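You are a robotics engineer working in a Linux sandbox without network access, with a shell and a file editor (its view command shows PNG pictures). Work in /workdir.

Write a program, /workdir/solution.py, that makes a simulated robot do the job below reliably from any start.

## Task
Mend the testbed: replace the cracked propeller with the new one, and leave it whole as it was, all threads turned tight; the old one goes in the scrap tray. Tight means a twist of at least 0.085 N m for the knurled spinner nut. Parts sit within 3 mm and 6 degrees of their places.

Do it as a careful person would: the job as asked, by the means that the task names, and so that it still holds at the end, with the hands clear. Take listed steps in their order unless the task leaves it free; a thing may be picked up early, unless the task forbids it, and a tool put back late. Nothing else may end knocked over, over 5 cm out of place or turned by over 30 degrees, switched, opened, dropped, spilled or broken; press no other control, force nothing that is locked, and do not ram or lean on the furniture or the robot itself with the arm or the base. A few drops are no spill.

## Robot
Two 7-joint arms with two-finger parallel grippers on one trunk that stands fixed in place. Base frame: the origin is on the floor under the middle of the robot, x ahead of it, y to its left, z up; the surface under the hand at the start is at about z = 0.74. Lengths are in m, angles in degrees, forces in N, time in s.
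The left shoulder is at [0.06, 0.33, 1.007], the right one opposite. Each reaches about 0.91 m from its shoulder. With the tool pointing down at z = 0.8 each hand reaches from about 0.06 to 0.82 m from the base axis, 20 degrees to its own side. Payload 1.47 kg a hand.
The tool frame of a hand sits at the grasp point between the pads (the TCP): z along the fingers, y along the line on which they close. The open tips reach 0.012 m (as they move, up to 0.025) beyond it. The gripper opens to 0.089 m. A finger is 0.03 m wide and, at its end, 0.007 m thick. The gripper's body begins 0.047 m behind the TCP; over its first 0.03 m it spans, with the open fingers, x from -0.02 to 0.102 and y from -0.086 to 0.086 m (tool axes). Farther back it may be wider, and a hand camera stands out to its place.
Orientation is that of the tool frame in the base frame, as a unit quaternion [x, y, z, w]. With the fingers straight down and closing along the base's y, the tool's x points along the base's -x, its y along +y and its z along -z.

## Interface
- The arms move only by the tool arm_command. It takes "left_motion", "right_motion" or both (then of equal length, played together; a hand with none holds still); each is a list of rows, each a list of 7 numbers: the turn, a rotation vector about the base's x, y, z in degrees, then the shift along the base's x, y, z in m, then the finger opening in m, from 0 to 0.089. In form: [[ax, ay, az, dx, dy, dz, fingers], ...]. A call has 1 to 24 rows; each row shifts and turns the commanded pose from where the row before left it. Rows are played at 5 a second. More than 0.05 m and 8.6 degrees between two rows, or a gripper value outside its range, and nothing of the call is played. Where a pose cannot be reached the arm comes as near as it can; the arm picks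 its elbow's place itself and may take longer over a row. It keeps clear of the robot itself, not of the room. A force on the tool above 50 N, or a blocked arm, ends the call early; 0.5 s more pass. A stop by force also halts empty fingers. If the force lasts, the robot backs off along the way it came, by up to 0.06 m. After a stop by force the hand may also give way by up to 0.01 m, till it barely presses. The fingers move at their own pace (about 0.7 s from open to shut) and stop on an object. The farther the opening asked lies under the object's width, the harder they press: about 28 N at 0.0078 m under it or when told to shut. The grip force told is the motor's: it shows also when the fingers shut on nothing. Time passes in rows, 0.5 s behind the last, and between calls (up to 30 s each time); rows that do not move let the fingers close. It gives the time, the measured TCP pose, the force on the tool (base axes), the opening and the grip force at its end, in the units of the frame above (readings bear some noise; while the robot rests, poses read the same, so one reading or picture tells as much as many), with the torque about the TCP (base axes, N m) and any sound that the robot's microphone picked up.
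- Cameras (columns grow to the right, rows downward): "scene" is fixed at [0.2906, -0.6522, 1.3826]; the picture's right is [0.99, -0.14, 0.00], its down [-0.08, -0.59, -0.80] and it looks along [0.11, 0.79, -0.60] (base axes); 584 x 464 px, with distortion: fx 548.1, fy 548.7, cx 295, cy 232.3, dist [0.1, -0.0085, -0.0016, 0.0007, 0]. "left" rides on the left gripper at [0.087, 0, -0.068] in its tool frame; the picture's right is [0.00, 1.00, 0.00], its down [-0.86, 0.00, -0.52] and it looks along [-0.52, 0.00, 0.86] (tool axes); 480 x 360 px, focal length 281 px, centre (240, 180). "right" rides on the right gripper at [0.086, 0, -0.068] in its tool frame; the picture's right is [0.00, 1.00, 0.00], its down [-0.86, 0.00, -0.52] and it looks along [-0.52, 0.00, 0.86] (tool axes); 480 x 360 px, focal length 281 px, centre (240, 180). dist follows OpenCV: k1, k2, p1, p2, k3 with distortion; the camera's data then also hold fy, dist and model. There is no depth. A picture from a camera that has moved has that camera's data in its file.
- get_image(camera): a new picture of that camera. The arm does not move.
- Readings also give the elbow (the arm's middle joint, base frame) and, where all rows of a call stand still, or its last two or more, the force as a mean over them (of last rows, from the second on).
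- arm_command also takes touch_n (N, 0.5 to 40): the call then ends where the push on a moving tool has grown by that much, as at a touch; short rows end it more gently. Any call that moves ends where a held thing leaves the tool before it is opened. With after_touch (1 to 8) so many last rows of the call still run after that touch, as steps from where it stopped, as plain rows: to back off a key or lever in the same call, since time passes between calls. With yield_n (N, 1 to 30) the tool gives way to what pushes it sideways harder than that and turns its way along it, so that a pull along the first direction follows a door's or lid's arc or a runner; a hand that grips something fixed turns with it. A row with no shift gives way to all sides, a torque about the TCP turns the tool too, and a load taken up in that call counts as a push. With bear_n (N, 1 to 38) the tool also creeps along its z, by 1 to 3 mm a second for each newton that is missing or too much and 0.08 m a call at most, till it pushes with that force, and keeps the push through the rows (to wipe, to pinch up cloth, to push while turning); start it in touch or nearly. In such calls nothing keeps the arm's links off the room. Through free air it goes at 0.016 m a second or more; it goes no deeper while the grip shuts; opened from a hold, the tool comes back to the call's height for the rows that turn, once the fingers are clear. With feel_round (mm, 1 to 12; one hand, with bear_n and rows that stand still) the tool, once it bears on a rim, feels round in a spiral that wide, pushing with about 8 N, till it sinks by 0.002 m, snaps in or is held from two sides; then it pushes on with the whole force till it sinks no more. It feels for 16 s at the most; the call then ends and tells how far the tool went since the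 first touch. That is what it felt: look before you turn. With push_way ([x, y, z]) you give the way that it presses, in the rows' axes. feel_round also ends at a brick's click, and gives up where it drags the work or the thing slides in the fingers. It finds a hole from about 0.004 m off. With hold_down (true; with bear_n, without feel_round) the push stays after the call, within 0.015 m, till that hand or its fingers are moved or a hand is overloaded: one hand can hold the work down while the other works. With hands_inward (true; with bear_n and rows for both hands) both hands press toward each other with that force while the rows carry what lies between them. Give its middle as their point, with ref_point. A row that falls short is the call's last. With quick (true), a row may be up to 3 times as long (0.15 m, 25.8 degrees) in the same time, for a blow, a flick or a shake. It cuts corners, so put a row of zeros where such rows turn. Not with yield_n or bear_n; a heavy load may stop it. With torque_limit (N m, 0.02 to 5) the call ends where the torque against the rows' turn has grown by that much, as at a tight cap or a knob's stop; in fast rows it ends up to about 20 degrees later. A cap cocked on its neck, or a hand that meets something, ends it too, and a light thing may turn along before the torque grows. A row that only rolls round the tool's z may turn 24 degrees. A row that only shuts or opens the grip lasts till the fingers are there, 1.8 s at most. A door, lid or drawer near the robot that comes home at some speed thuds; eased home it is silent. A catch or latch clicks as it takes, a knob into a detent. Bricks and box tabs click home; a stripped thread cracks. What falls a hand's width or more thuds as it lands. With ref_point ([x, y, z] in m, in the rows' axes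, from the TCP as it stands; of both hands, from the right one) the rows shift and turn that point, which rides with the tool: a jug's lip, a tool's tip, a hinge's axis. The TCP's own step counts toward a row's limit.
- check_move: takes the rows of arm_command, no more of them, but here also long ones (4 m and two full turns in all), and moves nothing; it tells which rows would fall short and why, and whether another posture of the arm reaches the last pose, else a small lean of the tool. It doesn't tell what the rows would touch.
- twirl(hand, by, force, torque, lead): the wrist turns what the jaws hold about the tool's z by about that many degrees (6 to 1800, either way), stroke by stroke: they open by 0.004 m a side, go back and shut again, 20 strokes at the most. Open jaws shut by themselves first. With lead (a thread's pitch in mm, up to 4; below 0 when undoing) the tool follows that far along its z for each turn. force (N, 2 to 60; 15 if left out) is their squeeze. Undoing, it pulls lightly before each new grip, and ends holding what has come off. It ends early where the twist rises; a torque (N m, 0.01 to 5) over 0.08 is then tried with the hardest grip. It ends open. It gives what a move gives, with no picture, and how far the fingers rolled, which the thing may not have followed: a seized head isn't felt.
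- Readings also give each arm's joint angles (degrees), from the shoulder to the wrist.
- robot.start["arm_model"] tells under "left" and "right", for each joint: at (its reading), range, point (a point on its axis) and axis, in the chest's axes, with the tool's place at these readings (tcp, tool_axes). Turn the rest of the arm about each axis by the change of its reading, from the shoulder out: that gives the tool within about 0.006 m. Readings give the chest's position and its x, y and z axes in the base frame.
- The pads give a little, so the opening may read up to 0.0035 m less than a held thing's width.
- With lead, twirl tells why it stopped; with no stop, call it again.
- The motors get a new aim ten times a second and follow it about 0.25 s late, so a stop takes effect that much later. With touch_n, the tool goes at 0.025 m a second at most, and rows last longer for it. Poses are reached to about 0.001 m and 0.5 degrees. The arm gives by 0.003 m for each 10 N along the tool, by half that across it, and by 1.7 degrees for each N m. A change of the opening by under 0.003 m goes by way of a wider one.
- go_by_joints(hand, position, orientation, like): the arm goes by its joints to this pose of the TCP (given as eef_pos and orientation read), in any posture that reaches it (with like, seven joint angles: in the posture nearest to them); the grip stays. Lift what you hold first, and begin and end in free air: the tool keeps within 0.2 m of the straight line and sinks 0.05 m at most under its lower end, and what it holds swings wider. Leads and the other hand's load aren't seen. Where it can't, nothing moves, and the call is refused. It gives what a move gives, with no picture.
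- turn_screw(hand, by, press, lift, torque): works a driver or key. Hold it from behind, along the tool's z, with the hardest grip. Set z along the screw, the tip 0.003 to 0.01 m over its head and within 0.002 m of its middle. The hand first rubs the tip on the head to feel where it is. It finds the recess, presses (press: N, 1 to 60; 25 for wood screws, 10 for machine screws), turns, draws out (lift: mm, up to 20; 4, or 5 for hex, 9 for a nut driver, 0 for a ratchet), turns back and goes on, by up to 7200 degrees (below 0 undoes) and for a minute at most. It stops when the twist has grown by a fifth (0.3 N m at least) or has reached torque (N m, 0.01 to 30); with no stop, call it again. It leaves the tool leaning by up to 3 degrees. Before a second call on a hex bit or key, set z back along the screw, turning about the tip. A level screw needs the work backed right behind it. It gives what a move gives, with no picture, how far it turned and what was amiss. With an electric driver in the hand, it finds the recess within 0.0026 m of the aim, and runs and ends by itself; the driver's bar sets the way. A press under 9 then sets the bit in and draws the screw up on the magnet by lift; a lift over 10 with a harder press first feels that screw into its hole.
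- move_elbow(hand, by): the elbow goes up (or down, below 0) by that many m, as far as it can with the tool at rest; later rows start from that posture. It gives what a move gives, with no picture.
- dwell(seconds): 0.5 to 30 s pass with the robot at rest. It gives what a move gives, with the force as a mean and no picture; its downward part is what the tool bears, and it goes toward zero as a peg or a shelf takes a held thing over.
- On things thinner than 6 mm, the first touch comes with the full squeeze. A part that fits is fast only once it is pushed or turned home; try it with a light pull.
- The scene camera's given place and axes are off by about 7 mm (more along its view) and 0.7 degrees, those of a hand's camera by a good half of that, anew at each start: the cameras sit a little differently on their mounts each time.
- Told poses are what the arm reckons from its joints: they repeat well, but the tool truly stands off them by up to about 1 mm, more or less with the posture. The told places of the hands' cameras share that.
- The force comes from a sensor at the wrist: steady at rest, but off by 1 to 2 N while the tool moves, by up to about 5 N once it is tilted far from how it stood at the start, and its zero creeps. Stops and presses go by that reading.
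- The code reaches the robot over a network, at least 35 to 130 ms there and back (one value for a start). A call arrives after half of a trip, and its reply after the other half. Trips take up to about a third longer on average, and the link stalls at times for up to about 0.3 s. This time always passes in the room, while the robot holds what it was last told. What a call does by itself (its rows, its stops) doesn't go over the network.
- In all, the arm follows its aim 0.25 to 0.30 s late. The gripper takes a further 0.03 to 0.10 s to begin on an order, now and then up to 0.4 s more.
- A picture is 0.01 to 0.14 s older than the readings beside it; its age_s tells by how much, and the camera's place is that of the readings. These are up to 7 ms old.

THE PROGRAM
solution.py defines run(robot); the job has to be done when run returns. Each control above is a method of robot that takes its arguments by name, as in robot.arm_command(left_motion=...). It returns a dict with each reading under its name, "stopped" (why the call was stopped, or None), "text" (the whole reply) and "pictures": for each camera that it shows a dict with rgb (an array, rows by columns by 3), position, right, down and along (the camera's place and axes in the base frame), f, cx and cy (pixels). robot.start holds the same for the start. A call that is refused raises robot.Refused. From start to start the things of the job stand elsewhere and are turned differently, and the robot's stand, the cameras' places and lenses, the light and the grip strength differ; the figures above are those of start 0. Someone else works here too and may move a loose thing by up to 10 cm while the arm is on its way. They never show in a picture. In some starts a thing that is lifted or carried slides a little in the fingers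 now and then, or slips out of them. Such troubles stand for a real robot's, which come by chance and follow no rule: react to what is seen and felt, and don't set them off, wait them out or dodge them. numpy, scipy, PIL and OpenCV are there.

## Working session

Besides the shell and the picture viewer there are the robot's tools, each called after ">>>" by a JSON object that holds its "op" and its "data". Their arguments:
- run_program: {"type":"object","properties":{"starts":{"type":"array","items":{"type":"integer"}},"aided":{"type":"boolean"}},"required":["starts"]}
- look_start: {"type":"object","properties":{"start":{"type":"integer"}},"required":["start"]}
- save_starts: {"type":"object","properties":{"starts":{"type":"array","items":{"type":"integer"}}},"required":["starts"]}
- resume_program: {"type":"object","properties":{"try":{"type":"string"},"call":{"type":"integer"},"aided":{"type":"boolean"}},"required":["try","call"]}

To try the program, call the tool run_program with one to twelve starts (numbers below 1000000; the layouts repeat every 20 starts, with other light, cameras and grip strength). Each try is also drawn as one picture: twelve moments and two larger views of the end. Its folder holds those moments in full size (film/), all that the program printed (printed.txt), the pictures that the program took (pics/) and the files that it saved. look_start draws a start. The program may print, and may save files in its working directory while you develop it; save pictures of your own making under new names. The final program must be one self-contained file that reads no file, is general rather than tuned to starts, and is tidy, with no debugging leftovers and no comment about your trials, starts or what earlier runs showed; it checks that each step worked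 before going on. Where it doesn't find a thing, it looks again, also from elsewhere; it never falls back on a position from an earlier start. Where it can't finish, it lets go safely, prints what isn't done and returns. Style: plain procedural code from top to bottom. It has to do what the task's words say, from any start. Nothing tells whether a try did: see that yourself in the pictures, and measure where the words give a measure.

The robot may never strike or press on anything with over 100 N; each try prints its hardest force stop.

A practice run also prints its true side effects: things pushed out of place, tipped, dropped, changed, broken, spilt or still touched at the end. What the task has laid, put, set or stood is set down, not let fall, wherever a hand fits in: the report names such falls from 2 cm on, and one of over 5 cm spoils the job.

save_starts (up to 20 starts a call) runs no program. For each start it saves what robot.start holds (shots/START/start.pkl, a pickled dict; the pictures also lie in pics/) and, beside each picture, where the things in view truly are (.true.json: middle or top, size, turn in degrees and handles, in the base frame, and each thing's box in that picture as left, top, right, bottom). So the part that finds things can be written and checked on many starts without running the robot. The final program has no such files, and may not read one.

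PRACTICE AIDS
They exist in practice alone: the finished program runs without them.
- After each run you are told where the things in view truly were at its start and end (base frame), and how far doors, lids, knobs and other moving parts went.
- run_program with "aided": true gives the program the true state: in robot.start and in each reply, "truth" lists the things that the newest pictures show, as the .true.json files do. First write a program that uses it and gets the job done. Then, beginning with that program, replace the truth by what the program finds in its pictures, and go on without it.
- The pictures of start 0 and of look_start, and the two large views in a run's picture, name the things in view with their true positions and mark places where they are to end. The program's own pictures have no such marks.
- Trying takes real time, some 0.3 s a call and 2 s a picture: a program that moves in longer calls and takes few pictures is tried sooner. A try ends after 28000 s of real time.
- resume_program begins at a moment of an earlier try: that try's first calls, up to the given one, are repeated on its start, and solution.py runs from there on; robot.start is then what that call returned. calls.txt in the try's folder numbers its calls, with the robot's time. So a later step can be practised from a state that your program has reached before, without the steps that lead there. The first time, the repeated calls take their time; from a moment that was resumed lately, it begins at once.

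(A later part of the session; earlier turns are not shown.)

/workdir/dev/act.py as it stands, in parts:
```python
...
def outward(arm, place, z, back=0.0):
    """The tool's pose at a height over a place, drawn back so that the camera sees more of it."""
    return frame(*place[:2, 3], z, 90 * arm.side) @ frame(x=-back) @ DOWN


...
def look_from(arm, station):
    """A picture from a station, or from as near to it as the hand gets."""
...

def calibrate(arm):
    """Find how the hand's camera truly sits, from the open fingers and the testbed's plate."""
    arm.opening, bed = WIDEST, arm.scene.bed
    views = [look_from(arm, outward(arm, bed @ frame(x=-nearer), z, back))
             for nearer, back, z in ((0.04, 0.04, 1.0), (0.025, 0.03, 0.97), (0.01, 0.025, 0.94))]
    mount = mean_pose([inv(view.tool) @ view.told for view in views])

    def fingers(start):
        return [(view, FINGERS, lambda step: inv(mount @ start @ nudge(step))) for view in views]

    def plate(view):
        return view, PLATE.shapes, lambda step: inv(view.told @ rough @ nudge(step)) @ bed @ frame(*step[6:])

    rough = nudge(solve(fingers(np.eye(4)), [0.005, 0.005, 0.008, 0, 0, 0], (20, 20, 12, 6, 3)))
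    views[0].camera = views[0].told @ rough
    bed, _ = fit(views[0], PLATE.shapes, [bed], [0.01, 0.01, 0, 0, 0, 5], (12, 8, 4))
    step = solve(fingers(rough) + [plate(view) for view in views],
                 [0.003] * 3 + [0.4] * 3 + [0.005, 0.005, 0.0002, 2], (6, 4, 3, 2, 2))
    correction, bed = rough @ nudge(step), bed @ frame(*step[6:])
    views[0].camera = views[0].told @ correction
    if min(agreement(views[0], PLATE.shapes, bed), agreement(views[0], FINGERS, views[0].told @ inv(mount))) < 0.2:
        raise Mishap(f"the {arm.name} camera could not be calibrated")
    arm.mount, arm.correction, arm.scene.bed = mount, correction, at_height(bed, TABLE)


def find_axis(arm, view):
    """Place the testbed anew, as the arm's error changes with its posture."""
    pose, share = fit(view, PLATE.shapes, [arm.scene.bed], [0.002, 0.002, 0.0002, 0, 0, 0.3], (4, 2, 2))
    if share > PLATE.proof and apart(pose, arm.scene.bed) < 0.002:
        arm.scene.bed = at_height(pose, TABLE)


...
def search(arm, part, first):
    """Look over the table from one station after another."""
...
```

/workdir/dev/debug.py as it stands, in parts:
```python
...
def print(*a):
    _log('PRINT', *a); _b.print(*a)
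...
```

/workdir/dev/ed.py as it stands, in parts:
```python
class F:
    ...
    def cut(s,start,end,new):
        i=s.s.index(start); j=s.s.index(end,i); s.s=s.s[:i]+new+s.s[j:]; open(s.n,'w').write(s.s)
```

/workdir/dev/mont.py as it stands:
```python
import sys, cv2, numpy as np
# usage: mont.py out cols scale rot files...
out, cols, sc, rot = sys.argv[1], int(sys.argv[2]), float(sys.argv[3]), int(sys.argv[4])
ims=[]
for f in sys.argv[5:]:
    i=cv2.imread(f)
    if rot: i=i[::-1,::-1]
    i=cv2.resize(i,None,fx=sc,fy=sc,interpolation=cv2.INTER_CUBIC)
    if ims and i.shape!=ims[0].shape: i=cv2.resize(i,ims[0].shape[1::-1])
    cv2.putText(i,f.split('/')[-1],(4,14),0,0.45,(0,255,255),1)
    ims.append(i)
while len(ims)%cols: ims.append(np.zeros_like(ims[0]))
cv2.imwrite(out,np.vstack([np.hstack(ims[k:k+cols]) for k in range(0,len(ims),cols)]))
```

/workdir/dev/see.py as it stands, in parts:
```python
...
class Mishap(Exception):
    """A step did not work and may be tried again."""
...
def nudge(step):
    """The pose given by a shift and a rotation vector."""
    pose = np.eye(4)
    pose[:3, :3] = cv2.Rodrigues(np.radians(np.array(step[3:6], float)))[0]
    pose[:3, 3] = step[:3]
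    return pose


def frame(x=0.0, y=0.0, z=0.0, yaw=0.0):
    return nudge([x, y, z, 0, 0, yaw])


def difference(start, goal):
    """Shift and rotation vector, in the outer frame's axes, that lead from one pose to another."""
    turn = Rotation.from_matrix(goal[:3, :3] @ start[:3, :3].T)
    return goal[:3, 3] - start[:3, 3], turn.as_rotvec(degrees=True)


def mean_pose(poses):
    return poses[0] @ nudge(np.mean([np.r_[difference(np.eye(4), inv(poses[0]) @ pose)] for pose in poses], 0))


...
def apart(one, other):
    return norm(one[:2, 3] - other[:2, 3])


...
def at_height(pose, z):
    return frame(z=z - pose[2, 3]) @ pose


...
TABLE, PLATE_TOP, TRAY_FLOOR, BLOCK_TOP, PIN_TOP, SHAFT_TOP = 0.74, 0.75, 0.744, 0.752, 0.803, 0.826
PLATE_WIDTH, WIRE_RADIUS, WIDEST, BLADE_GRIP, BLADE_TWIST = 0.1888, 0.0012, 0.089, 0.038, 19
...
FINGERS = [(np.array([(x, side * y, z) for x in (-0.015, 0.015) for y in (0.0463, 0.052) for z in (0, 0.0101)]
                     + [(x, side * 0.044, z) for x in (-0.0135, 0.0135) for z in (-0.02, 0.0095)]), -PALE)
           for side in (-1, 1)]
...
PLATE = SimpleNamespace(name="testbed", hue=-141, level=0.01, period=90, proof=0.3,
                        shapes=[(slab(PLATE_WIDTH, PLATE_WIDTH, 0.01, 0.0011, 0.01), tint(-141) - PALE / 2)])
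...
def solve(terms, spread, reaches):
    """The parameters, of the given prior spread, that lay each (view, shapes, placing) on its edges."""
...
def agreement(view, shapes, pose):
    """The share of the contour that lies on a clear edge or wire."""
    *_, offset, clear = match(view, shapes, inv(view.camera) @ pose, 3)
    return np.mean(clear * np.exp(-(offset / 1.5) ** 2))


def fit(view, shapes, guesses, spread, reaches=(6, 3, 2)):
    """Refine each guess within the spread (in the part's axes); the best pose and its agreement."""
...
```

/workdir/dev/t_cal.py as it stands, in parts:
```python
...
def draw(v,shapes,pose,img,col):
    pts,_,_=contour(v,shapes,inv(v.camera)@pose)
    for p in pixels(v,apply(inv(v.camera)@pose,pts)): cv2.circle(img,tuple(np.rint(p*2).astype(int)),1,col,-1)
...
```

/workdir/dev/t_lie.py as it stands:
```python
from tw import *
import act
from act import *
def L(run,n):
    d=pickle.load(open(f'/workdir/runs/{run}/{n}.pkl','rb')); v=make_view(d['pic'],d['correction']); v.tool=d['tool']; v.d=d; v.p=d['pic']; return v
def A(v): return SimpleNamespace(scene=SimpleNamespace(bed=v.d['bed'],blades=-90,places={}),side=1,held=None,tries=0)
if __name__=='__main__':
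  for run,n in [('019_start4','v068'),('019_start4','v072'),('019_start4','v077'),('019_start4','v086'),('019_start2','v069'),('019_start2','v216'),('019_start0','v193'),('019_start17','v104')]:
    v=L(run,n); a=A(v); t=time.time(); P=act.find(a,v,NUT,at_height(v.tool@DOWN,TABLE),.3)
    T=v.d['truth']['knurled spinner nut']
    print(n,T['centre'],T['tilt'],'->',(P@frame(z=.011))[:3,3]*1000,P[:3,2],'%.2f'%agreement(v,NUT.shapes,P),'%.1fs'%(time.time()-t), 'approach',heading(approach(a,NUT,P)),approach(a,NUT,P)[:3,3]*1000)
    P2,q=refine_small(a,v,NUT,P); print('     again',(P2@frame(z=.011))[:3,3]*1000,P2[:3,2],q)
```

View /workdir/m.png

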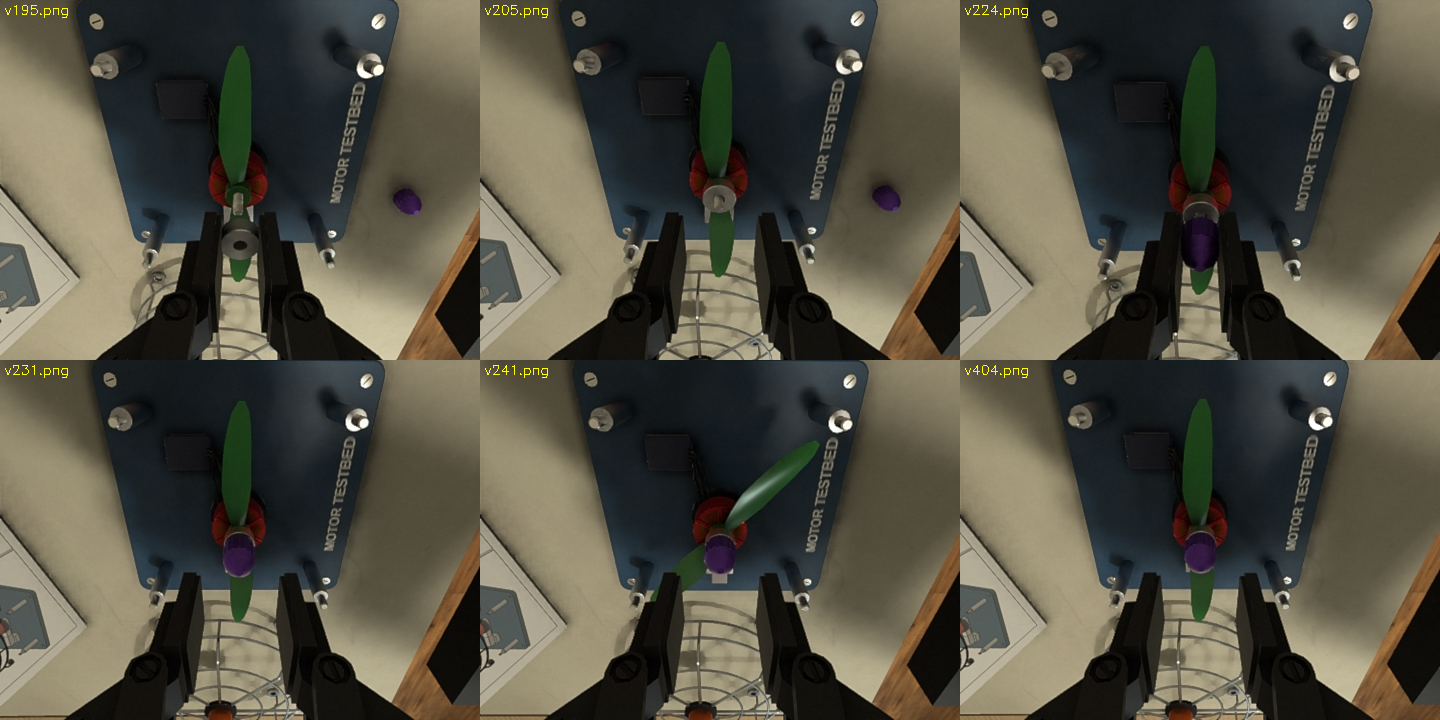

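```bash
cd /workdir; cat > dev/t_turn.py <<'E'
import glob,re,sys,numpy as np
for f in sorted(glob.glob('/workdir/runs/'+sys.argv[1]+'/out.txt')):
    L=open(f).read().split('\n'); out=[]
    old=None; ev=[]
    for i,l in enumerate(L):
        m=re.search(r'twirl \[(\S+), (\S+), (\S+)\].*rolled: (-?\d+)',l)
        if m: ev.append('%s:%.1f'%(m[4],float(m[3])*1000-800))
        m=re.search(r'find v\d+ (cracked|new) propeller \((\S+) (\S+) (\S+) y(\S+) ',l)
        if m and float(m[4])>0.79: ev.append('%s[%+.0f]'%(m[1][0].upper(),(float(m[5])-90+90)%180-90))
    t=[float(re.search(r'arm_command \[\S+, \S+, (\S+)\]',l)[1]) for l in L if 'left hand): touch' in l]
    print(f.split('/')[-2],' '.join(ev),'| low touch',['%.1f'%(x*1000-740) for x in t if 0.76<x<0.775][:2])
E
python3 dev/t_turn.py '0[23][0-9]_*' | awk 'NF>8' | cut -c1-200 | tail -60
```

```text
021_start0 C[-0] -1040:48.8 -890:50.9 -340:55.9 C[+0] N[-0] 360:50.9 1000:46.1 811:46.8 N[-1] | low touch ['26.2', '27.2']
021_start17 C[+0] -1040:49.3 -900:50.0 -360:57.1 | low touch ['27.6']
021_start2 C[-0] -1000:48.7 -890:49.8 -360:57.3 C[-0] N[-0] 360:50.9 1040:46.9 745:46.7 N[-0] | low touch ['27.5', '27.5']
021_start4 C[+0] -990:48.9 -890:51.0 -360:56.8 C[-0] N[-0] 360:50.3 1010:45.2 785:46.8 N[+0] | low touch ['27.4', '27.2']
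022_start1 C[+0] -990:48.5 -910:49.8 -360:56.2 C[+0] N[-0] -220:58.0 360:51.0 990:45.9 803:46.6 N[+0] | low touch ['26.5', '27.2']
022_start17 C[+0] -1040:48.7 -900:50.7 -360:56.4 | low touch ['27.7', '26.4']
022_start3 C[+0] -1000:48.7 -910:50.6 -360:56.3 C[-0] N[-0] 360:50.2 1160:45.4 650:45.9 N[+1] | low touch ['25.7', '26.5']
022_start5 C[+0] -1030:48.8 -900:50.9 -360:56.9 C[+0] N[-0] 360:50.3 1210:46.6 600:46.6 N[-0] | low touch ['26.9', '27.2']
022_start6 C[+0] -1050:48.3 -890:50.5 -340:55.6 | low touch ['27.0', '27.3']
022_start7 C[+0] -990:49.3 -890:51.1 -360:56.5 | low touch ['32.7']
022_start8 C[+0] -990:49.6 -900:50.4 -360:56.3 C[+0] N[-0] | low touch ['27.0', '26.8']
022_start9 C[+0] -1040:48.5 -890:51.2 -340:54.8 C[+0] N[-0] 360:50.4 1000:45.8 790:44.6 N[-0] | low touch ['25.5', '27.2']
024_start12 C[+0] -1030:48.5 -900:51.0 -360:56.7 C[+0] N[+0] 360:50.7 1030:47.2 753:46.9 N[+0] | low touch ['26.1', '34.8']
024_start13 C[+0] -980:48.8 -880:50.6 -360:56.7 C[-0] N[-0] | low touch ['27.4', '27.4']
024_start16 C[+0] -990:48.5 -890:50.8 -360:56.7 C[+0] N[+0] 360:50.8 1180:44.9 631:46.8 N[+0] | low touch ['27.3', '23.6']
024_start17 C[+0] -1040:48.8 -900:50.4 -360:56.9 | low touch ['27.6', '28.2']
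024_start18 C[+0] -1040:48.2 -900:49.6 -360:56.8 C[+0] N[+0] 360:50.3 1020:46.7 779:46.6 N[+0] | low touch ['27.9', '27.0']
024_start19 C[-0] -1000:49.5 -900:49.7 -350:56.8 C[-0] N[-0] 360:50.3 1030:46.5 758:45.3 N[-0] | low touch ['27.2', '27.8']
024_start6 C[+0] -1050:48.3 -890:50.7 -340:55.4 C[+0] N[+0] 360:49.9 990:46.0 842:46.2 N[+0] | low touch ['26.8', '27.2']
024_start7 C[+0] -990:50.0 -890:51.1 -360:56.3 C[+0] N[+0] | low touch ['27.8', '27.0']
025_start10 C[+0] -990:48.7 -900:51.2 -360:57.6 | low touch ['26.7']
025_start11 C[+0] -1030:48.5 -900:50.9 -360:56.3 C[+0] N[+0] | low touch ['26.9', '28.4']
025_start13 C[+0] -1040:48.5 -880:51.2 -360:56.2 C[-0] N[-0] 360:51.4 990:46.2 836:46.5 N[+0] | low touch ['26.7', '26.9']
025_start14 C[+0] -990:49.3 -900:50.9 -360:56.8 | low touch ['26.9']
025_start15 C[+0] -1000:48.3 -900:51.3 -360:57.3 C[+0] N[-0] 360:50.5 1170:46.0 631:46.8 N[-0] | low touch ['25.6', '27.8']
025_start17 C[+0] -1040:49.1 -900:51.3 -360:56.2 | low touch ['27.2', '23.8']
025_start7 C[+0] -990:49.1 -890:50.7 -360:57.0 C[-0] N[+0] 360:50.9 1050:46.6 754:46.9 N[+0] | low touch ['27.5', '26.7']
025_start8 C[+0] -990:48.0 -900:51.8 -360:56.8 C[+0] N[-0] 360:50.4 990:47.0 804:48.0 N[-0] | low touch ['27.3', '27.6']
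028_start11 C[-0] -1030:48.9 -900:50.9 -360:57.4 C[+0] N[+0] 360:50.8 1030:45.8 777:47.3 N[+0] | low touch ['26.7', '25.7']
028_start12 C[-0] -1030:48.1 -900:50.5 -360:56.2 C[+0] N[+0] 360:50.8 1030:45.2 760:46.5 N[+0] | low touch ['27.2', '27.0']
028_start16 C[-0] -990:49.5 -890:50.5 -360:56.7 C[-0] N[-0] -200:57.9 360:51.6 1050:47.1 752:47.4 N[-0] | low touch ['25.4', '27.0']
028_start18 C[-0] -1040:49.0 -890:50.6 -360:55.7 C[+0] N[-0] 360:51.2 1020:45.3 805:46.1 N[-0] | low touch ['26.6', '27.2']
029_start0 C[-0] -1030:49.2 -880:49.3 -360:56.6 C[+0] C[+4] C[+4] | low touch ['27.0', '26.7']
029_start14 C[-0] -990:50.0 -900:51.2 -360:55.9 C[+0] | low touch ['26.6', '27.3']
029_start3 C[+0] -1000:49.0 -910:51.0 -360:57.2 C[+0] | low touch ['27.5', '27.0']
029_start5 C[-0] -1030:48.8 -900:50.9 -360:57.2 C[+0] | low touch ['27.5', '26.7']
029_start7 C[-0] -990:49.0 -890:51.9 -360:57.2 C[-0] | low touch ['27.4', '26.8']
029_start9 C[-1] -1040:49.4 -890:51.9 -340:55.9 C[+0] N[-1] -441:58.3 360:51.5 1000:45.8 783:46.7 N[-1] | low touch ['27.1', '26.3']
034_start0 C[-0] -1040:49.5 -890:50.3 -340:56.1 C[+0] N[-0] -220:57.6 360:51.0 1000:46.8 830:46.2 N[-0] | low touch ['27.0', '26.6']
034_start10 C[-0] -990:49.0 -900:49.2 -360:56.5 C[-0] N[-0] -451:58.1 360:51.6 1170:46.4 635:47.3 N[+0] | low touch ['27.3', '27.0']
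034_start13 C[+0] -1000:48.2 -900:50.2 -360:56.5 C[-0] N[+0] 360:50.3 990:45.6 811:46.3 N[+0] | low touch ['27.1', '27.0']
034_start19 C[-0] -1000:48.6 -900:50.2 -350:56.7 C[+0] | low touch ['26.9', '26.3']
034_start2 C[-1] -1000:48.7 -890:50.5 -360:57.0 C[+0] N[-0] 360:50.6 1010:47.5 775:47.0 N[-0] | low touch ['27.3', '26.7']
034_start7 C[-1] -990:49.5 -890:52.0 -360:57.1 C[-0] N[-1] 360:50.8 1050:45.1 761:46.5 N[-0] | low touch ['27.5', '26.4']
036_start101 C[+0] -990:48.2 -910:49.8 -360:56.5 C[+0] N[+0] 360:50.5 990:46.4 804:46.4 N[+0] | low touch ['26.7', '26.5']
036_start106 C[-0] -1000:48.5 -900:50.5 -360:57.0 C[+0] N[-0] 360:51.0 990:45.4 808:46.7 N[-0] | low touch ['27.5', '26.2']
036_start108 C[-0] -990:48.7 -900:51.5 -360:55.9 C[+0] N[-0] 360:50.8 1170:44.7 635:47.9 N[-0] | low touch ['26.1', '26.8']
036_start115 C[-0] -1000:48.3 -900:50.9 -360:57.5 C[+5] N[-1] 360:52.0 931:45.9 814:46.1 N[-41] N[-41] -941:48.3 -900:51.3 -360:56.8 N[-39] N[-1] 360:51.8 990:46.5 812:46.6 N[-0] | low touch ['27.4', 
036_start117 C[-0] -1050:48.6 -890:50.5 -360:56.7 C[+0] N[-0] 360:51.0 1170:47.0 633:45.5 N[-0] | low touch ['27.2', '27.3']
036_start122 C[-1] -1030:49.1 -900:51.6 -360:55.8 C[+0] N[-1] 360:50.7 1000:46.2 788:46.8 N[-1] | low touch ['27.2', '26.6']
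036_start125 C[+0] -850:48.8 -900:50.7 -540:57.6 C[+0] N[+0] 360:51.1 1030:46.2 784:47.7 N[+0] | low touch ['25.1', '27.4']
036_start133 C[-0] -990:48.3 -910:49.4 -360:55.4 C[+0] N[-0] 360:50.1 1170:45.1 631:46.9 N[-0] | low touch ['26.6', '29.3']
036_start139 -1040:48.2 -900:50.1 -360:55.7 C[-1] N[+4] 360:49.9 1170:46.0 657:47.7 N[+4] | low touch ['26.5', '26.6']
```

```bash
cd /workdir; grep -v "#[0-9]* arm_command" runs/036_start139/out.txt | cut -c1-200 | sed -n 1,16p; grep "propeller" runs/036_start139/out.txt | cut -c1-200; R=runs/036_start139; python3 dev/mont.py m.png 3 1 0 $R/v007.png $R/v013.png $R/v016.png
```

```text
   0.0 #0 withdraw right
   4.2 #1 find_testbed left
   6.0    -> (0.4634 0.1037 0.7400 y-0.0 t0.0)
   6.0 #4 calibrate left
  14.5    -> (0.4620 0.1008 0.7400 y0.1 t0.0) [-1.2  0.5  2.3 -0.1 -0.2 -0.2]
  14.5 #13 search left cracked propeller 
  17.3    find v016 cracked propeller (0.4817 0.1583 0.7499 y94.1 t0.1) err [ 18.7  58.4 -51.6] y4.1 q 0.48 3.2s
  17.3 #16 free_spots left guard
  23.8    -> [ 20. 215.] 2272 [-102.   195.1] [112.  241.1]
  23.8 #19 grasp left guard
  28.1    axis v023 (0.4626 0.1006 0.7400 y0.1 t0.0) q 0.49
  28.1    find v023 guard (0.4623 0.1001 0.7921 y-0.1 t0.6) err [-0.3  0.2  0.1] y-0.1 q 0.65 0.8s
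  33.3    hand v027 guard d [0.4 0.5 0.1] [-0.3 -0.  -0.2] q 0.52 (0.4622 0.1002 0.7921 y90.2 t0.8) err [-0.2  0.1  0.1] y0.2
  36.9 #29 set_down left 
  41.4 PRINT Mishap: the guard has slipped out
  41.4 #31 recover left
  14.5 #13 search left cracked propeller 
  17.3    find v016 cracked propeller (0.4817 0.1583 0.7499 y94.1 t0.1) err [ 18.7  58.4 -51.6] y4.1 q 0.48 3.2s
 380.9 #148 search right new propeller 
 384.5    find v151 new propeller (0.3452 -0.1115 0.7518 y73.4 t0.5) err [ 1.2 -0.5  0.3] y0.4 q 0.92 2.4s
 395.9    find v156 new propeller (0.3450 -0.1116 0.7513 y73.3 t0.1) err [ 1.  -0.6 -0.2] y0.3 q 0.90 1.7s
 408.2 #164 grasp right cracked propeller
 415.8    find v169 cracked propeller (0.4646 0.0994 0.8028 y89.1 t0.8) err [ 1.5 -0.6  1.3] y0.1 q 0.84 1.6s
 421.9    hand v173 cracked propeller d [ 0.2 -0.4  0.6] [-0.3  0.2 -0. ] q 0.79 (0.4648 0.0994 0.8026 y-90.8 t1.3) err [ 1.7 -0.6  1.1] y0.2
 438.7    hand v183 cracked propeller d [0.3 0.  0.3] [-0.3 -0.1 -0. ] q 0.70 (0.4660 -0.1321 0.7731 y-70.3 t0.3) err [ 1.  -1.1  0.6] y-0.3
 446.9    find v190 cracked propeller (0.4663 -0.1327 0.7445 y-70.3 t0.1) err [ 1.3 -0.7  1. ] y-0.3 q 0.83 1.6s
 454.9 #195 insert right new propeller
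 454.9 #195 grasp right new propeller
 464.0    find v200 new propeller (0.3450 -0.1116 0.7517 y73.3 t0.1) err [ 1.  -0.6  0.2] y0.3 q 0.89 1.7s
 470.0    hand v204 new propeller d [-0.4 -0.1 -0.6] [-0.2 -0.  -0. ] q 0.78 (0.3450 -0.1117 0.7520 y-106.7 t0.5) err [ 0.9 -0.7  0.5] y0.3
 480.6    hand v210 new propeller d [-0.2  0.1 -1.1] [-0.4  0.2 -0.1] q 0.75 (0.4650 0.0978 0.8432 y-85.8 t0.5) err [ 2.  -1.2  0.7] y0.2
 484.0    hand v214 new propeller d [ 0.   0.  -0.2] [-0.4  0.   0. ] q 0.77 (0.4651 0.0995 0.8312 y-85.8 t0.4) err [ 1.  -1.5  0.7] y0.2
 493.0    find v220 new propeller (0.4643 0.0994 0.8024 y94.2 t0.2) err [ 1.3 -0.6  0.9] y0.2 q 0.87 2.0s
 845.6    find v353 new propeller (0.4628 0.1001 0.8024 y94.2 t0.7) err [-0.2  0.1  0.9] y0.2 q 0.76 2.1s
```

View /workdir/m.png

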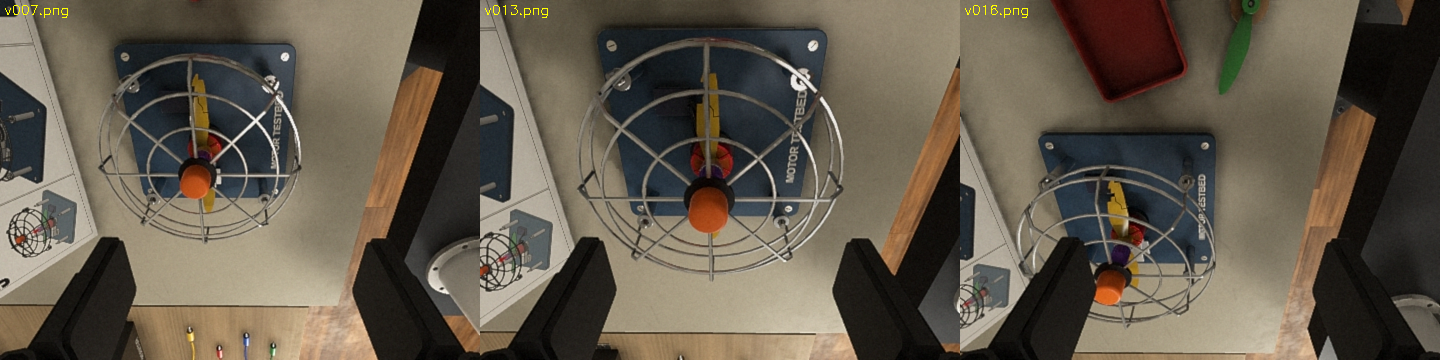

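```bash
cd /workdir/dev; cp act.py act_v5.py; cp see.py see_v5.py; python3 - <<'E'
from ed import F
a=F('act.py')
a.cut('def calibrate(arm):','def find_axis(arm, view):','''def around(pose, *steps):
    """The pose and its neighbours on a grid with these steps along its axes."""
    return [pose @ frame(*shift) for shift in product(*[(-step, 0, step) for step in steps])]


def fit_camera(views, mount, bed):
    """The camera's error and the testbed's pose that suit the open fingers and the plate, and their agreement."""
    told, tool = views[0].told, views[0].told @ inv(mount)
    seen, _ = fit(views[0], FINGERS, around(tool, 0.008, 0.006, 0.008), [0.005] * 3 + [0] * 3, (12, 6, 3))
    views[0].camera = tool @ inv(seen) @ told
    rough = inv(told) @ views[0].camera
    bed, _ = fit(views[0], PLATE.shapes, around(bed, 0.008, 0.008), [0.01, 0.01, 0, 0, 0, 3], (6, 4, 2))

    def fingers(view):
        return view, FINGERS, lambda step: inv(mount @ rough @ nudge(step))

    def plate(view):
        return view, PLATE.shapes, lambda step: inv(view.told @ rough @ nudge(step)) @ bed @ frame(*step[6:])

    step = solve([term(view) for term in (fingers, plate) for view in views],
                 [0.003] * 3 + [0.4] * 3 + [0.005, 0.005, 0.0002, 2], (6, 4, 3, 2, 2))
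    correction, bed = rough @ nudge(step), bed @ frame(*step[6:])
    views[0].camera = told @ correction
    return correction, bed, (agreement(views[0], PLATE.shapes, bed), agreement(views[0], FINGERS, tool))


def calibrate(arm):
    """Find how the hand's camera truly sits, from three pictures of the testbed."""
    arm.opening, bed = WIDEST, arm.scene.bed
    for turn in (0, 25, -25):
        views = [look_from(arm, outward(arm, bed @ frame(x=-nearer), z, back) @ frame(yaw=turn))
                 for nearer, back, z in ((0.04, 0.04, 1.0), (0.025, 0.03, 0.97), (0.01, 0.025, 0.94))]
        mount = mean_pose([inv(view.tool) @ view.told for view in views])
        correction, pose, share = fit_camera(views, mount, bed)
        if min(share) > 0.3:
            arm.mount, arm.correction, arm.scene.bed = mount, correction, at_height(pose, TABLE)
            return
    raise Mishap(f"the {arm.name} camera could not be calibrated")


''')
E
grep -n "around" act.py see.py | head -20; cat ed.py
cat > t_cal2.py <<'E'
from t_lie import *
import re,sys,os
from multiprocessing import Pool
def sets():
    out={}
    for f in sorted(glob.glob('/workdir/runs/0[23][0-9]_*/out.txt')):
        run=f.split('/')[-2]; s=int(run.split('start')[1])
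        for m in re.finditer(r'#(\d+) calibrate (\w+)',open(f).read()):
            n=int(m[1]); names=['v%03d'%(n+k) for k in (3,6,9)]
            allv=sorted(x[:-4] for x in os.listdir(os.path.dirname(f)) if x.endswith('.pkl') and int(x[1:-4])>n)[:3]
            if len(allv)==3 and (s,m[2]) not in out or (len(allv)==3 and out[s,m[2]][0]!=run): out[s,m[2]]=(run,allv)
    return out
def one(job):
    (s,h),(run,names)=job
    def load():
        vs=[L(run,n) for n in names]
        for v in vs: v.camera=v.told.copy()
        return vs
    vs=load(); bed=vs[0].d['bed']; mount=mean_pose([inv(v.tool)@v.told for v in vs])
    t=time.time(); C,B,q=fit_camera(vs,mount,bed); t=time.time()-t
    rng=np.random.default_rng(s); bad=[]
    for k in range(int(sys.argv[1])):
        P=nudge(np.r_[rng.uniform(-1,1,3)*[.009,.009,.015],rng.normal(0,.3,3)]); vs=load()
        for v in vs: v.told=v.told@C@inv(P); v.camera=v.told.copy()
        b=B@frame(*rng.uniform(-1,1,2)*(.011 if h=='left' else .003),0,rng.normal()*.5)
        C2,B2,q2=fit_camera(vs,mount@C@inv(P),b); d=np.r_[difference(P,C2)]*[1000,1000,1000,1,1,1]
        if norm(d[:3])>1.0 or apart(B,B2)>.0012: bad.append('%s bed %.1f q %.2f %.2f P %s'%(d,apart(B,B2)*1000,*q2,P[:3,3]*1000))
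    ax=np.round((B[:2,3]-[.013,0])/.05)*.05+[.013,0]
    return '%s %s %s q %.2f %.2f axis err %s %.1fs'%(s,h,np.r_[difference(np.eye(4),C)]*[1000,1000,1000,1,1,1],*q,(B[:2,3]-ax)*1000,t)+''.join('\n      BAD '+b for b in bad)
if __name__=='__main__':
    for r in Pool(2).imap(one,sorted(sets().items())): print(r,flush=True)
E
OMP_NUM_THREADS=1 OPENBLAS_NUM_THREADS=1 timeout 550 python3 t_cal2.py 4
```

```text
act.py:174:def around(pose, *steps):
act.py:182:    seen, _ = fit(views[0], FINGERS, around(tool, 0.008, 0.006, 0.008), [0.005] * 3 + [0] * 3, (12, 6, 3))
act.py:185:    bed, _ = fit(views[0], PLATE.shapes, around(bed, 0.008, 0.008), [0.01, 0.01, 0, 0, 0, 3], (6, 4, 2))
act.py:312:def find(arm, view, part, around, span):
act.py:321:    pose, share = refine(around)
act.py:324:        others = [refine(guess) for z in heights for guess in spot(view, part, around, z, span)
see.py:191:def plan(view, around, z, span, cell):
see.py:194:    x, y = np.meshgrid(around[0, 3] + offsets, around[1, 3] + offsets)
see.py:281:def spot(view, part, around, z, span):
see.py:286:    places, rgb = plan(view, around, z + part.level, span + size, cell)
class F:
    def __init__(s,n): s.n=n; s.s=open(n).read()
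    def rep(s,a,b,n=1):
        assert s.s.count(a)==n,(s.s.count(a),a)
        s.s=s.s.replace(a,b); open(s.n,'w').write(s.s)
    def cut(s,start,end,new):
        i=s.s.index(start); j=s.s.index(end,i); s.s=s.s[:i]+new+s.s[j:]; open(s.n,'w').write(s.s)
0 left [ 2.53 -2.91  8.75 -0.03  0.01 -0.01] q 0.69 0.41 axis err [0.15 0.63] 0.7s
      BAD [-5.17  0.44 10.19 -1.32  0.18 -0.29] bed 11.6 q 0.48 0.13 P [  7.83   5.69 -14.92]
0 right [-0.61  0.08  6.22  0.51 -0.16  0.32] q 0.93 0.44 axis err [-0.27  0.19] 0.7s
      BAD [-8.53  1.95  6.07 -0.29  0.6   0.89] bed 7.4 q 0.88 0.11 P [  7.83   5.69 -14.92]
      BAD [-0.46 -1.78 -4.32  0.33 -0.34  0.6 ] bed 5.3 q 0.93 0.26 P [8.66 3.34 4.51]
1 left [ -0.92  -4.33 -13.58  -0.09   0.04   0.14] q 0.64 0.54 axis err [0.1  0.97] 0.7s
1 right [ 0.45  4.56 -0.93 -0.36 -0.02 -0.42] q 0.92 0.52 axis err [0.53 0.4 ] 0.7s
2 left [-1.35 -4.8   3.28  0.02  0.01  0.28] q 0.70 0.43 axis err [-0.12 -0.27] 0.7s
2 right [ 3.23  2.78 -6.68  0.06  0.19 -0.16] q 0.91 0.49 axis err [0.04 0.21] 0.6s
3 left [-1.61 -1.67  1.19  0.15  0.32  0.17] q 0.76 0.45 axis err [-0.64  0.36] 0.6s
3 right [ 0.31  1.55  0.9   0.07 -0.02 -0.14] q 0.96 0.36 axis err [-0.77  0.84] 1.0s
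4 left [-1.48 -1.5  -1.68 -0.13  0.41 -0.42] q 0.62 0.53 axis err [-0.32  0.35] 0.7s
4 right [-0.61  4.33  5.74  0.33 -0.2  -0.2 ] q 0.87 0.45 axis err [-0.85  1.28] 0.6s
5 left [-0.06  0.66  9.23  0.04  0.28 -0.34] q 0.74 0.46 axis err [-0.42  0.35] 0.7s
      BAD [ 0.6  -5.02 -0.91 -0.38 -0.45  1.33] bed 3.6 q 0.73 0.19 P [  7.12   6.7  -14.44]
5 right [ 1.33  0.89 -2.13 -0.15  0.33 -0.42] q 0.94 0.62 axis err [1.2  0.24] 0.7s
6 left [ 0.63  1.39 -0.5   0.23 -0.05 -0.12] q 0.67 0.48 axis err [ 0.09 -0.14] 0.6s
6 right [-2.57 -1.52 -0.71  0.2   0.08 -0.07] q 0.90 0.52 axis err [-0.42 -0.53] 1.0s
7 left [ 0.58 -1.09  3.48  0.26 -0.18  0.26] q 0.58 0.31 axis err [ 0.32 -0.23] 0.8s
7 right [ 0.82  3.48 -2.29 -0.27 -0.29  0.43] q 0.92 0.45 axis err [-0.82  0.55] 0.6s
8 left [-1.52  3.36 -0.52 -0.27 -0.53  0.06] q 0.71 0.39 axis err [-0.23  0.9 ] 0.6s
8 right [-0.35 -0.83 -1.4   0.15 -0.06 -0.06] q 0.91 0.33 axis err [-0.47  0.87] 1.3s
9 left [ 0.76  0.08 -4.37 -0.15  0.23 -0.25] q 0.69 0.54 axis err [-0.89 -0.12] 0.6s
9 right [ 1.92  0.8  -3.48  0.31  0.15  0.31] q 0.87 0.61 axis err [-0.39  1.  ] 0.9s
10 left [-0.55 -4.83 -3.67 -0.56 -0.11  0.01] q 0.69 0.41 axis err [-1.41  0.88] 1.3s
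10 right [ 2.55 -0.35 -3.22 -0.16 -0.69  0.33] q 0.92 0.36 axis err [0.54 0.41] 1.1s
11 left [ 0.97  0.11 -5.38  0.28 -0.1  -0.18] q 0.75 0.55 axis err [-0.2   0.39] 0.7s
11 right [-0.39 -1.5   0.03 -0.14 -0.13  0.24] q 0.89 0.58 axis err [-0.36  1.08] 0.6s
12 left [-1.07 -1.47  7.08 -0.25  0.03  0.09] q 0.71 0.46 axis err [-0.38  0.75] 0.7s
12 right [-1.67 -2.63  2.91  0.02  0.35 -0.12] q 0.91 0.52 axis err [-0.45 -0.23] 0.9s
13 left [-4.14 -3.92 -1.83 -0.04 -0.17 -0.24] q 0.71 0.44 axis err [-1.15  0.73] 0.6s
13 right [-0.13  0.04 -1.32  0.51 -0.44 -0.02] q 0.91 0.37 axis err [-3.41  6.21] 1.2s
      BAD [-0.93 -0.41  0.04 -0.28  0.33 -0.19] bed 1.1 q 0.93 0.38 P [ 8.73 -3.85  9.41]
      BAD [-0.92 -0.41  0.05 -0.29  0.33 -0.2 ] bed 1.1 q 0.93 0.38 P [-4.53  4.98 14.38]
      BAD [-0.94 -0.43  0.05 -0.29  0.34 -0.19] bed 1.2 q 0.93 0.38 P [-6.89 -4.98  1.51]
14 left [-0.84 -2.72 -0.15 -0.18 -0.51  0.23] q 0.65 0.39 axis err [-0.79  1.1 ] 0.9s
14 right [ 2.7   5.02  1.35 -0.12 -0.03  0.19] q 0.91 0.38 axis err [-1.43  0.29] 0.7s
15 left [-0.13  1.35  2.86 -0.57 -0.29 -0.16] q 0.65 0.49 axis err [0.11 0.77] 0.7s
15 right [ 0.21 -1.22  6.93 -0.16 -0.03 -0.03] q 0.90 0.41 axis err [-0.18  1.  ] 0.6s
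16 left [ 2.13  4.38 -2.64 -0.15  0.04  0.47] q 0.59 0.47 axis err [-0.13  0.71] 0.6s
16 right [ 1.73  0.91  4.23  0.3  -0.32  0.81] q 0.86 0.23 axis err [-1.24  3.5 ] 0.7s
      BAD [-0.1  -0.72 -1.44  0.06 -0.13  0.24] bed 1.6 q 0.86 0.24 P [  1.2   -1.25 -12.18]
      BAD [-0.38 -0.63 -1.55  0.04 -0.05  0.1 ] bed 1.6 q 0.86 0.24 P [ 5.44 -5.67  5.87]
      BAD [-0.51 -0.6  -1.6   0.02 -0.02  0.03] bed 1.5 q 0.86 0.25 P [-1.89 -4.   13.67]
      BAD [-0.56 -0.59 -1.63  0.01 -0.01 -0.  ] bed 1.6 q 0.86 0.25 P [-1.56  3.23  2.46]
17 left [ 1.39  3.96 -0.74 -0.14  0.18  0.06] q 0.70 0.54 axis err [-0.8   0.55] 0.7s
18 left [-0.75 -1.12  7.24  0.28 -0.16 -0.08] q 0.66 0.46 axis err [-1.   -0.19] 0.7s
18 right [ 3.35 -1.32 -5.11 -0.    0.08  0.07] q 0.89 0.60 axis err [-0.76  0.38] 0.6s
19 left [ 0.89  3.04  0.46 -0.31  0.05 -0.33] q 0.65 0.50 axis err [-0.06 -0.91] 0.7s
19 right [ 0.53  1.28 -3.78  0.36  0.34  0.42] q 0.91 0.50 axis err [ 0.46 -0.05] 0.6s
101 left [ 0.37  1.21 -7.37  0.09  0.09 -0.31] q 0.65 0.53 axis err [-0.63  0.61] 0.8s
101 right [ 0.41 -0.11 -2.01  0.25  0.13 -0.2 ] q 0.88 0.29 axis err [-0.2 -0. ] 0.7s
104 left [  3.88   2.99 -10.24  -0.01   0.06   0.16] q 0.61 0.53 axis err [-0.58  0.5 ] 1.1s
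106 left [-2.31 -1.67  5.93 -0.42  0.01 -0.12] q 0.66 0.43 axis err [-0.55  0.99] 0.6s
      BAD [-16.31  22.89   7.91   0.03   0.21  -0.85] bed 6.9 q 0.20 0.18 P [  8.68  -8.27 -11.32]
106 right [-5.79 -0.07  1.53  0.21  0.03  0.13] q 0.91 0.58 axis err [-0.38  0.82] 0.6s
108 left [ 1.32 -3.02 -8.07 -0.26 -0.37 -0.2 ] q 0.66 0.51 axis err [-0.21  0.32] 0.8s
108 right [ 3.29 -2.06 -1.6   0.11 -0.17  0.02] q 0.91 0.36 axis err [-0.09  1.51] 0.6s
115 left [ 0.01  0.07 -6.15 -0.29  0.16 -0.26] q 0.70 0.52 axis err [0.1  0.12] 0.8s
115 right [ 1.82 -2.09 -2.66  0.14 -0.21  0.23] q 0.92 0.48 axis err [-0.42  0.9 ] 0.6s
117 left [-2.09 -1.7   2.91 -0.35 -0.1   0.01] q 0.69 0.48 axis err [-0.59  0.56] 0.6s
117 right [-1.4   3.72 -1.31 -0.19  0.13 -0.19] q 0.92 0.61 axis err [-0.49  0.76] 0.8s
122 left [ 0.97 -3.08  4.33  0.18 -0.11  0.03] q 0.70 0.42 axis err [-0.28  0.37] 0.6s
122 right [-1.33 -1.75 -2.44 -0.07  0.18  0.17] q 0.91 0.50 axis err [-0.16  0.96] 0.6s
125 left [ 4.39  4.74  4.1  -0.19  0.07  0.13] q 0.68 0.55 axis err [-0.25  0.84] 0.7s
125 right [-5.12 -2.89 -4.52 -0.26 -0.09  0.37] q 0.91 0.58 axis err [-0.13  0.27] 0.6s
133 left [ 0.54 -0.73  4.24  0.08 -0.19 -0.07] q 0.64 0.42 axis err [-0.2  0.6] 0.7s
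133 right [ 1.66 -0.8  -4.31 -0.19  0.43 -0.04] q 0.92 0.37 axis err [-0.63  0.3 ] 0.7s
139 left [-1.15  0.46  2.29 -0.1  -0.22 -0.2 ] q 0.68 0.48 axis err [-0.99  0.81] 0.7s
139 right [-3.05  2.05  2.53  0.03  0.18 -0.03] q 0.93 0.38 axis err [ 1.38 -0.3 ] 0.7s
```

```bash
cd /workdir/dev; cat > t_cal3.py <<'E'
from t_cal2 import *
from t_cal import draw
S=sets(); ims=[]
for a in sys.argv[1:]:
    s,h=a.split(','); run,names=S[int(s),h]; vs=[L(run,n) for n in names]
    for v in vs: v.camera=v.told.copy()
    mount=mean_pose([inv(v.tool)@v.told for v in vs]); C,B,q=fit_camera(vs,mount,vs[0].d['bed']); print(run,names,q,B[:3,3]*1000,vs[0].d['bed'][:3,3]*1000,vs[0].d['truth'].get('cracked propeller',{}).get('centre'))
    for v in vs[:1]:
        v.camera=v.told@C; img=cv2.resize(v.p['rgb'][...,::-1],None,fx=2,fy=2); draw(v,PLATE.shapes,B,img,(0,255,255)); draw(v,FINGERS,v.told@inv(mount),img,(0,255,0)); ims.append(img)
cv2.imwrite('/workdir/m.png',np.vstack([np.hstack(ims[i:i+2]) for i in range(0,len(ims),2)]))
E
python3 t_cal3.py 13,right 16,right 101,right 7,left
```

```text
034_start13 ['v101', 'v104', 'v107'] (np.float64(0.9125786391031655), np.float64(0.36747995146368256)) [409.59 156.21 742.16] [412.32 150.52 740.  ] [0.413, 0.15, 0.806]
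028_start16 ['v100', 'v103', 'v106'] (np.float64(0.8639425197295918), np.float64(0.2300470369852699)) [411.76   3.5  740.89] [413.09   0.44 740.  ] [0.413, 0.0, 0.806]
036_start101 ['v100', 'v103', 'v106'] (np.float64(0.8775038287349972), np.float64(0.2874069948507293)) [412.8  150.   739.44] [412.63 150.32 740.  ] [0.413, 0.15, 0.806]
034_start7 ['v007', 'v010', 'v013'] (np.float64(0.5848953830954743), np.float64(0.31488162838560385)) [413.32  -0.23 740.27] [413.86  -0.22 740.  ] [0.413, 0.0, 0.806]
```

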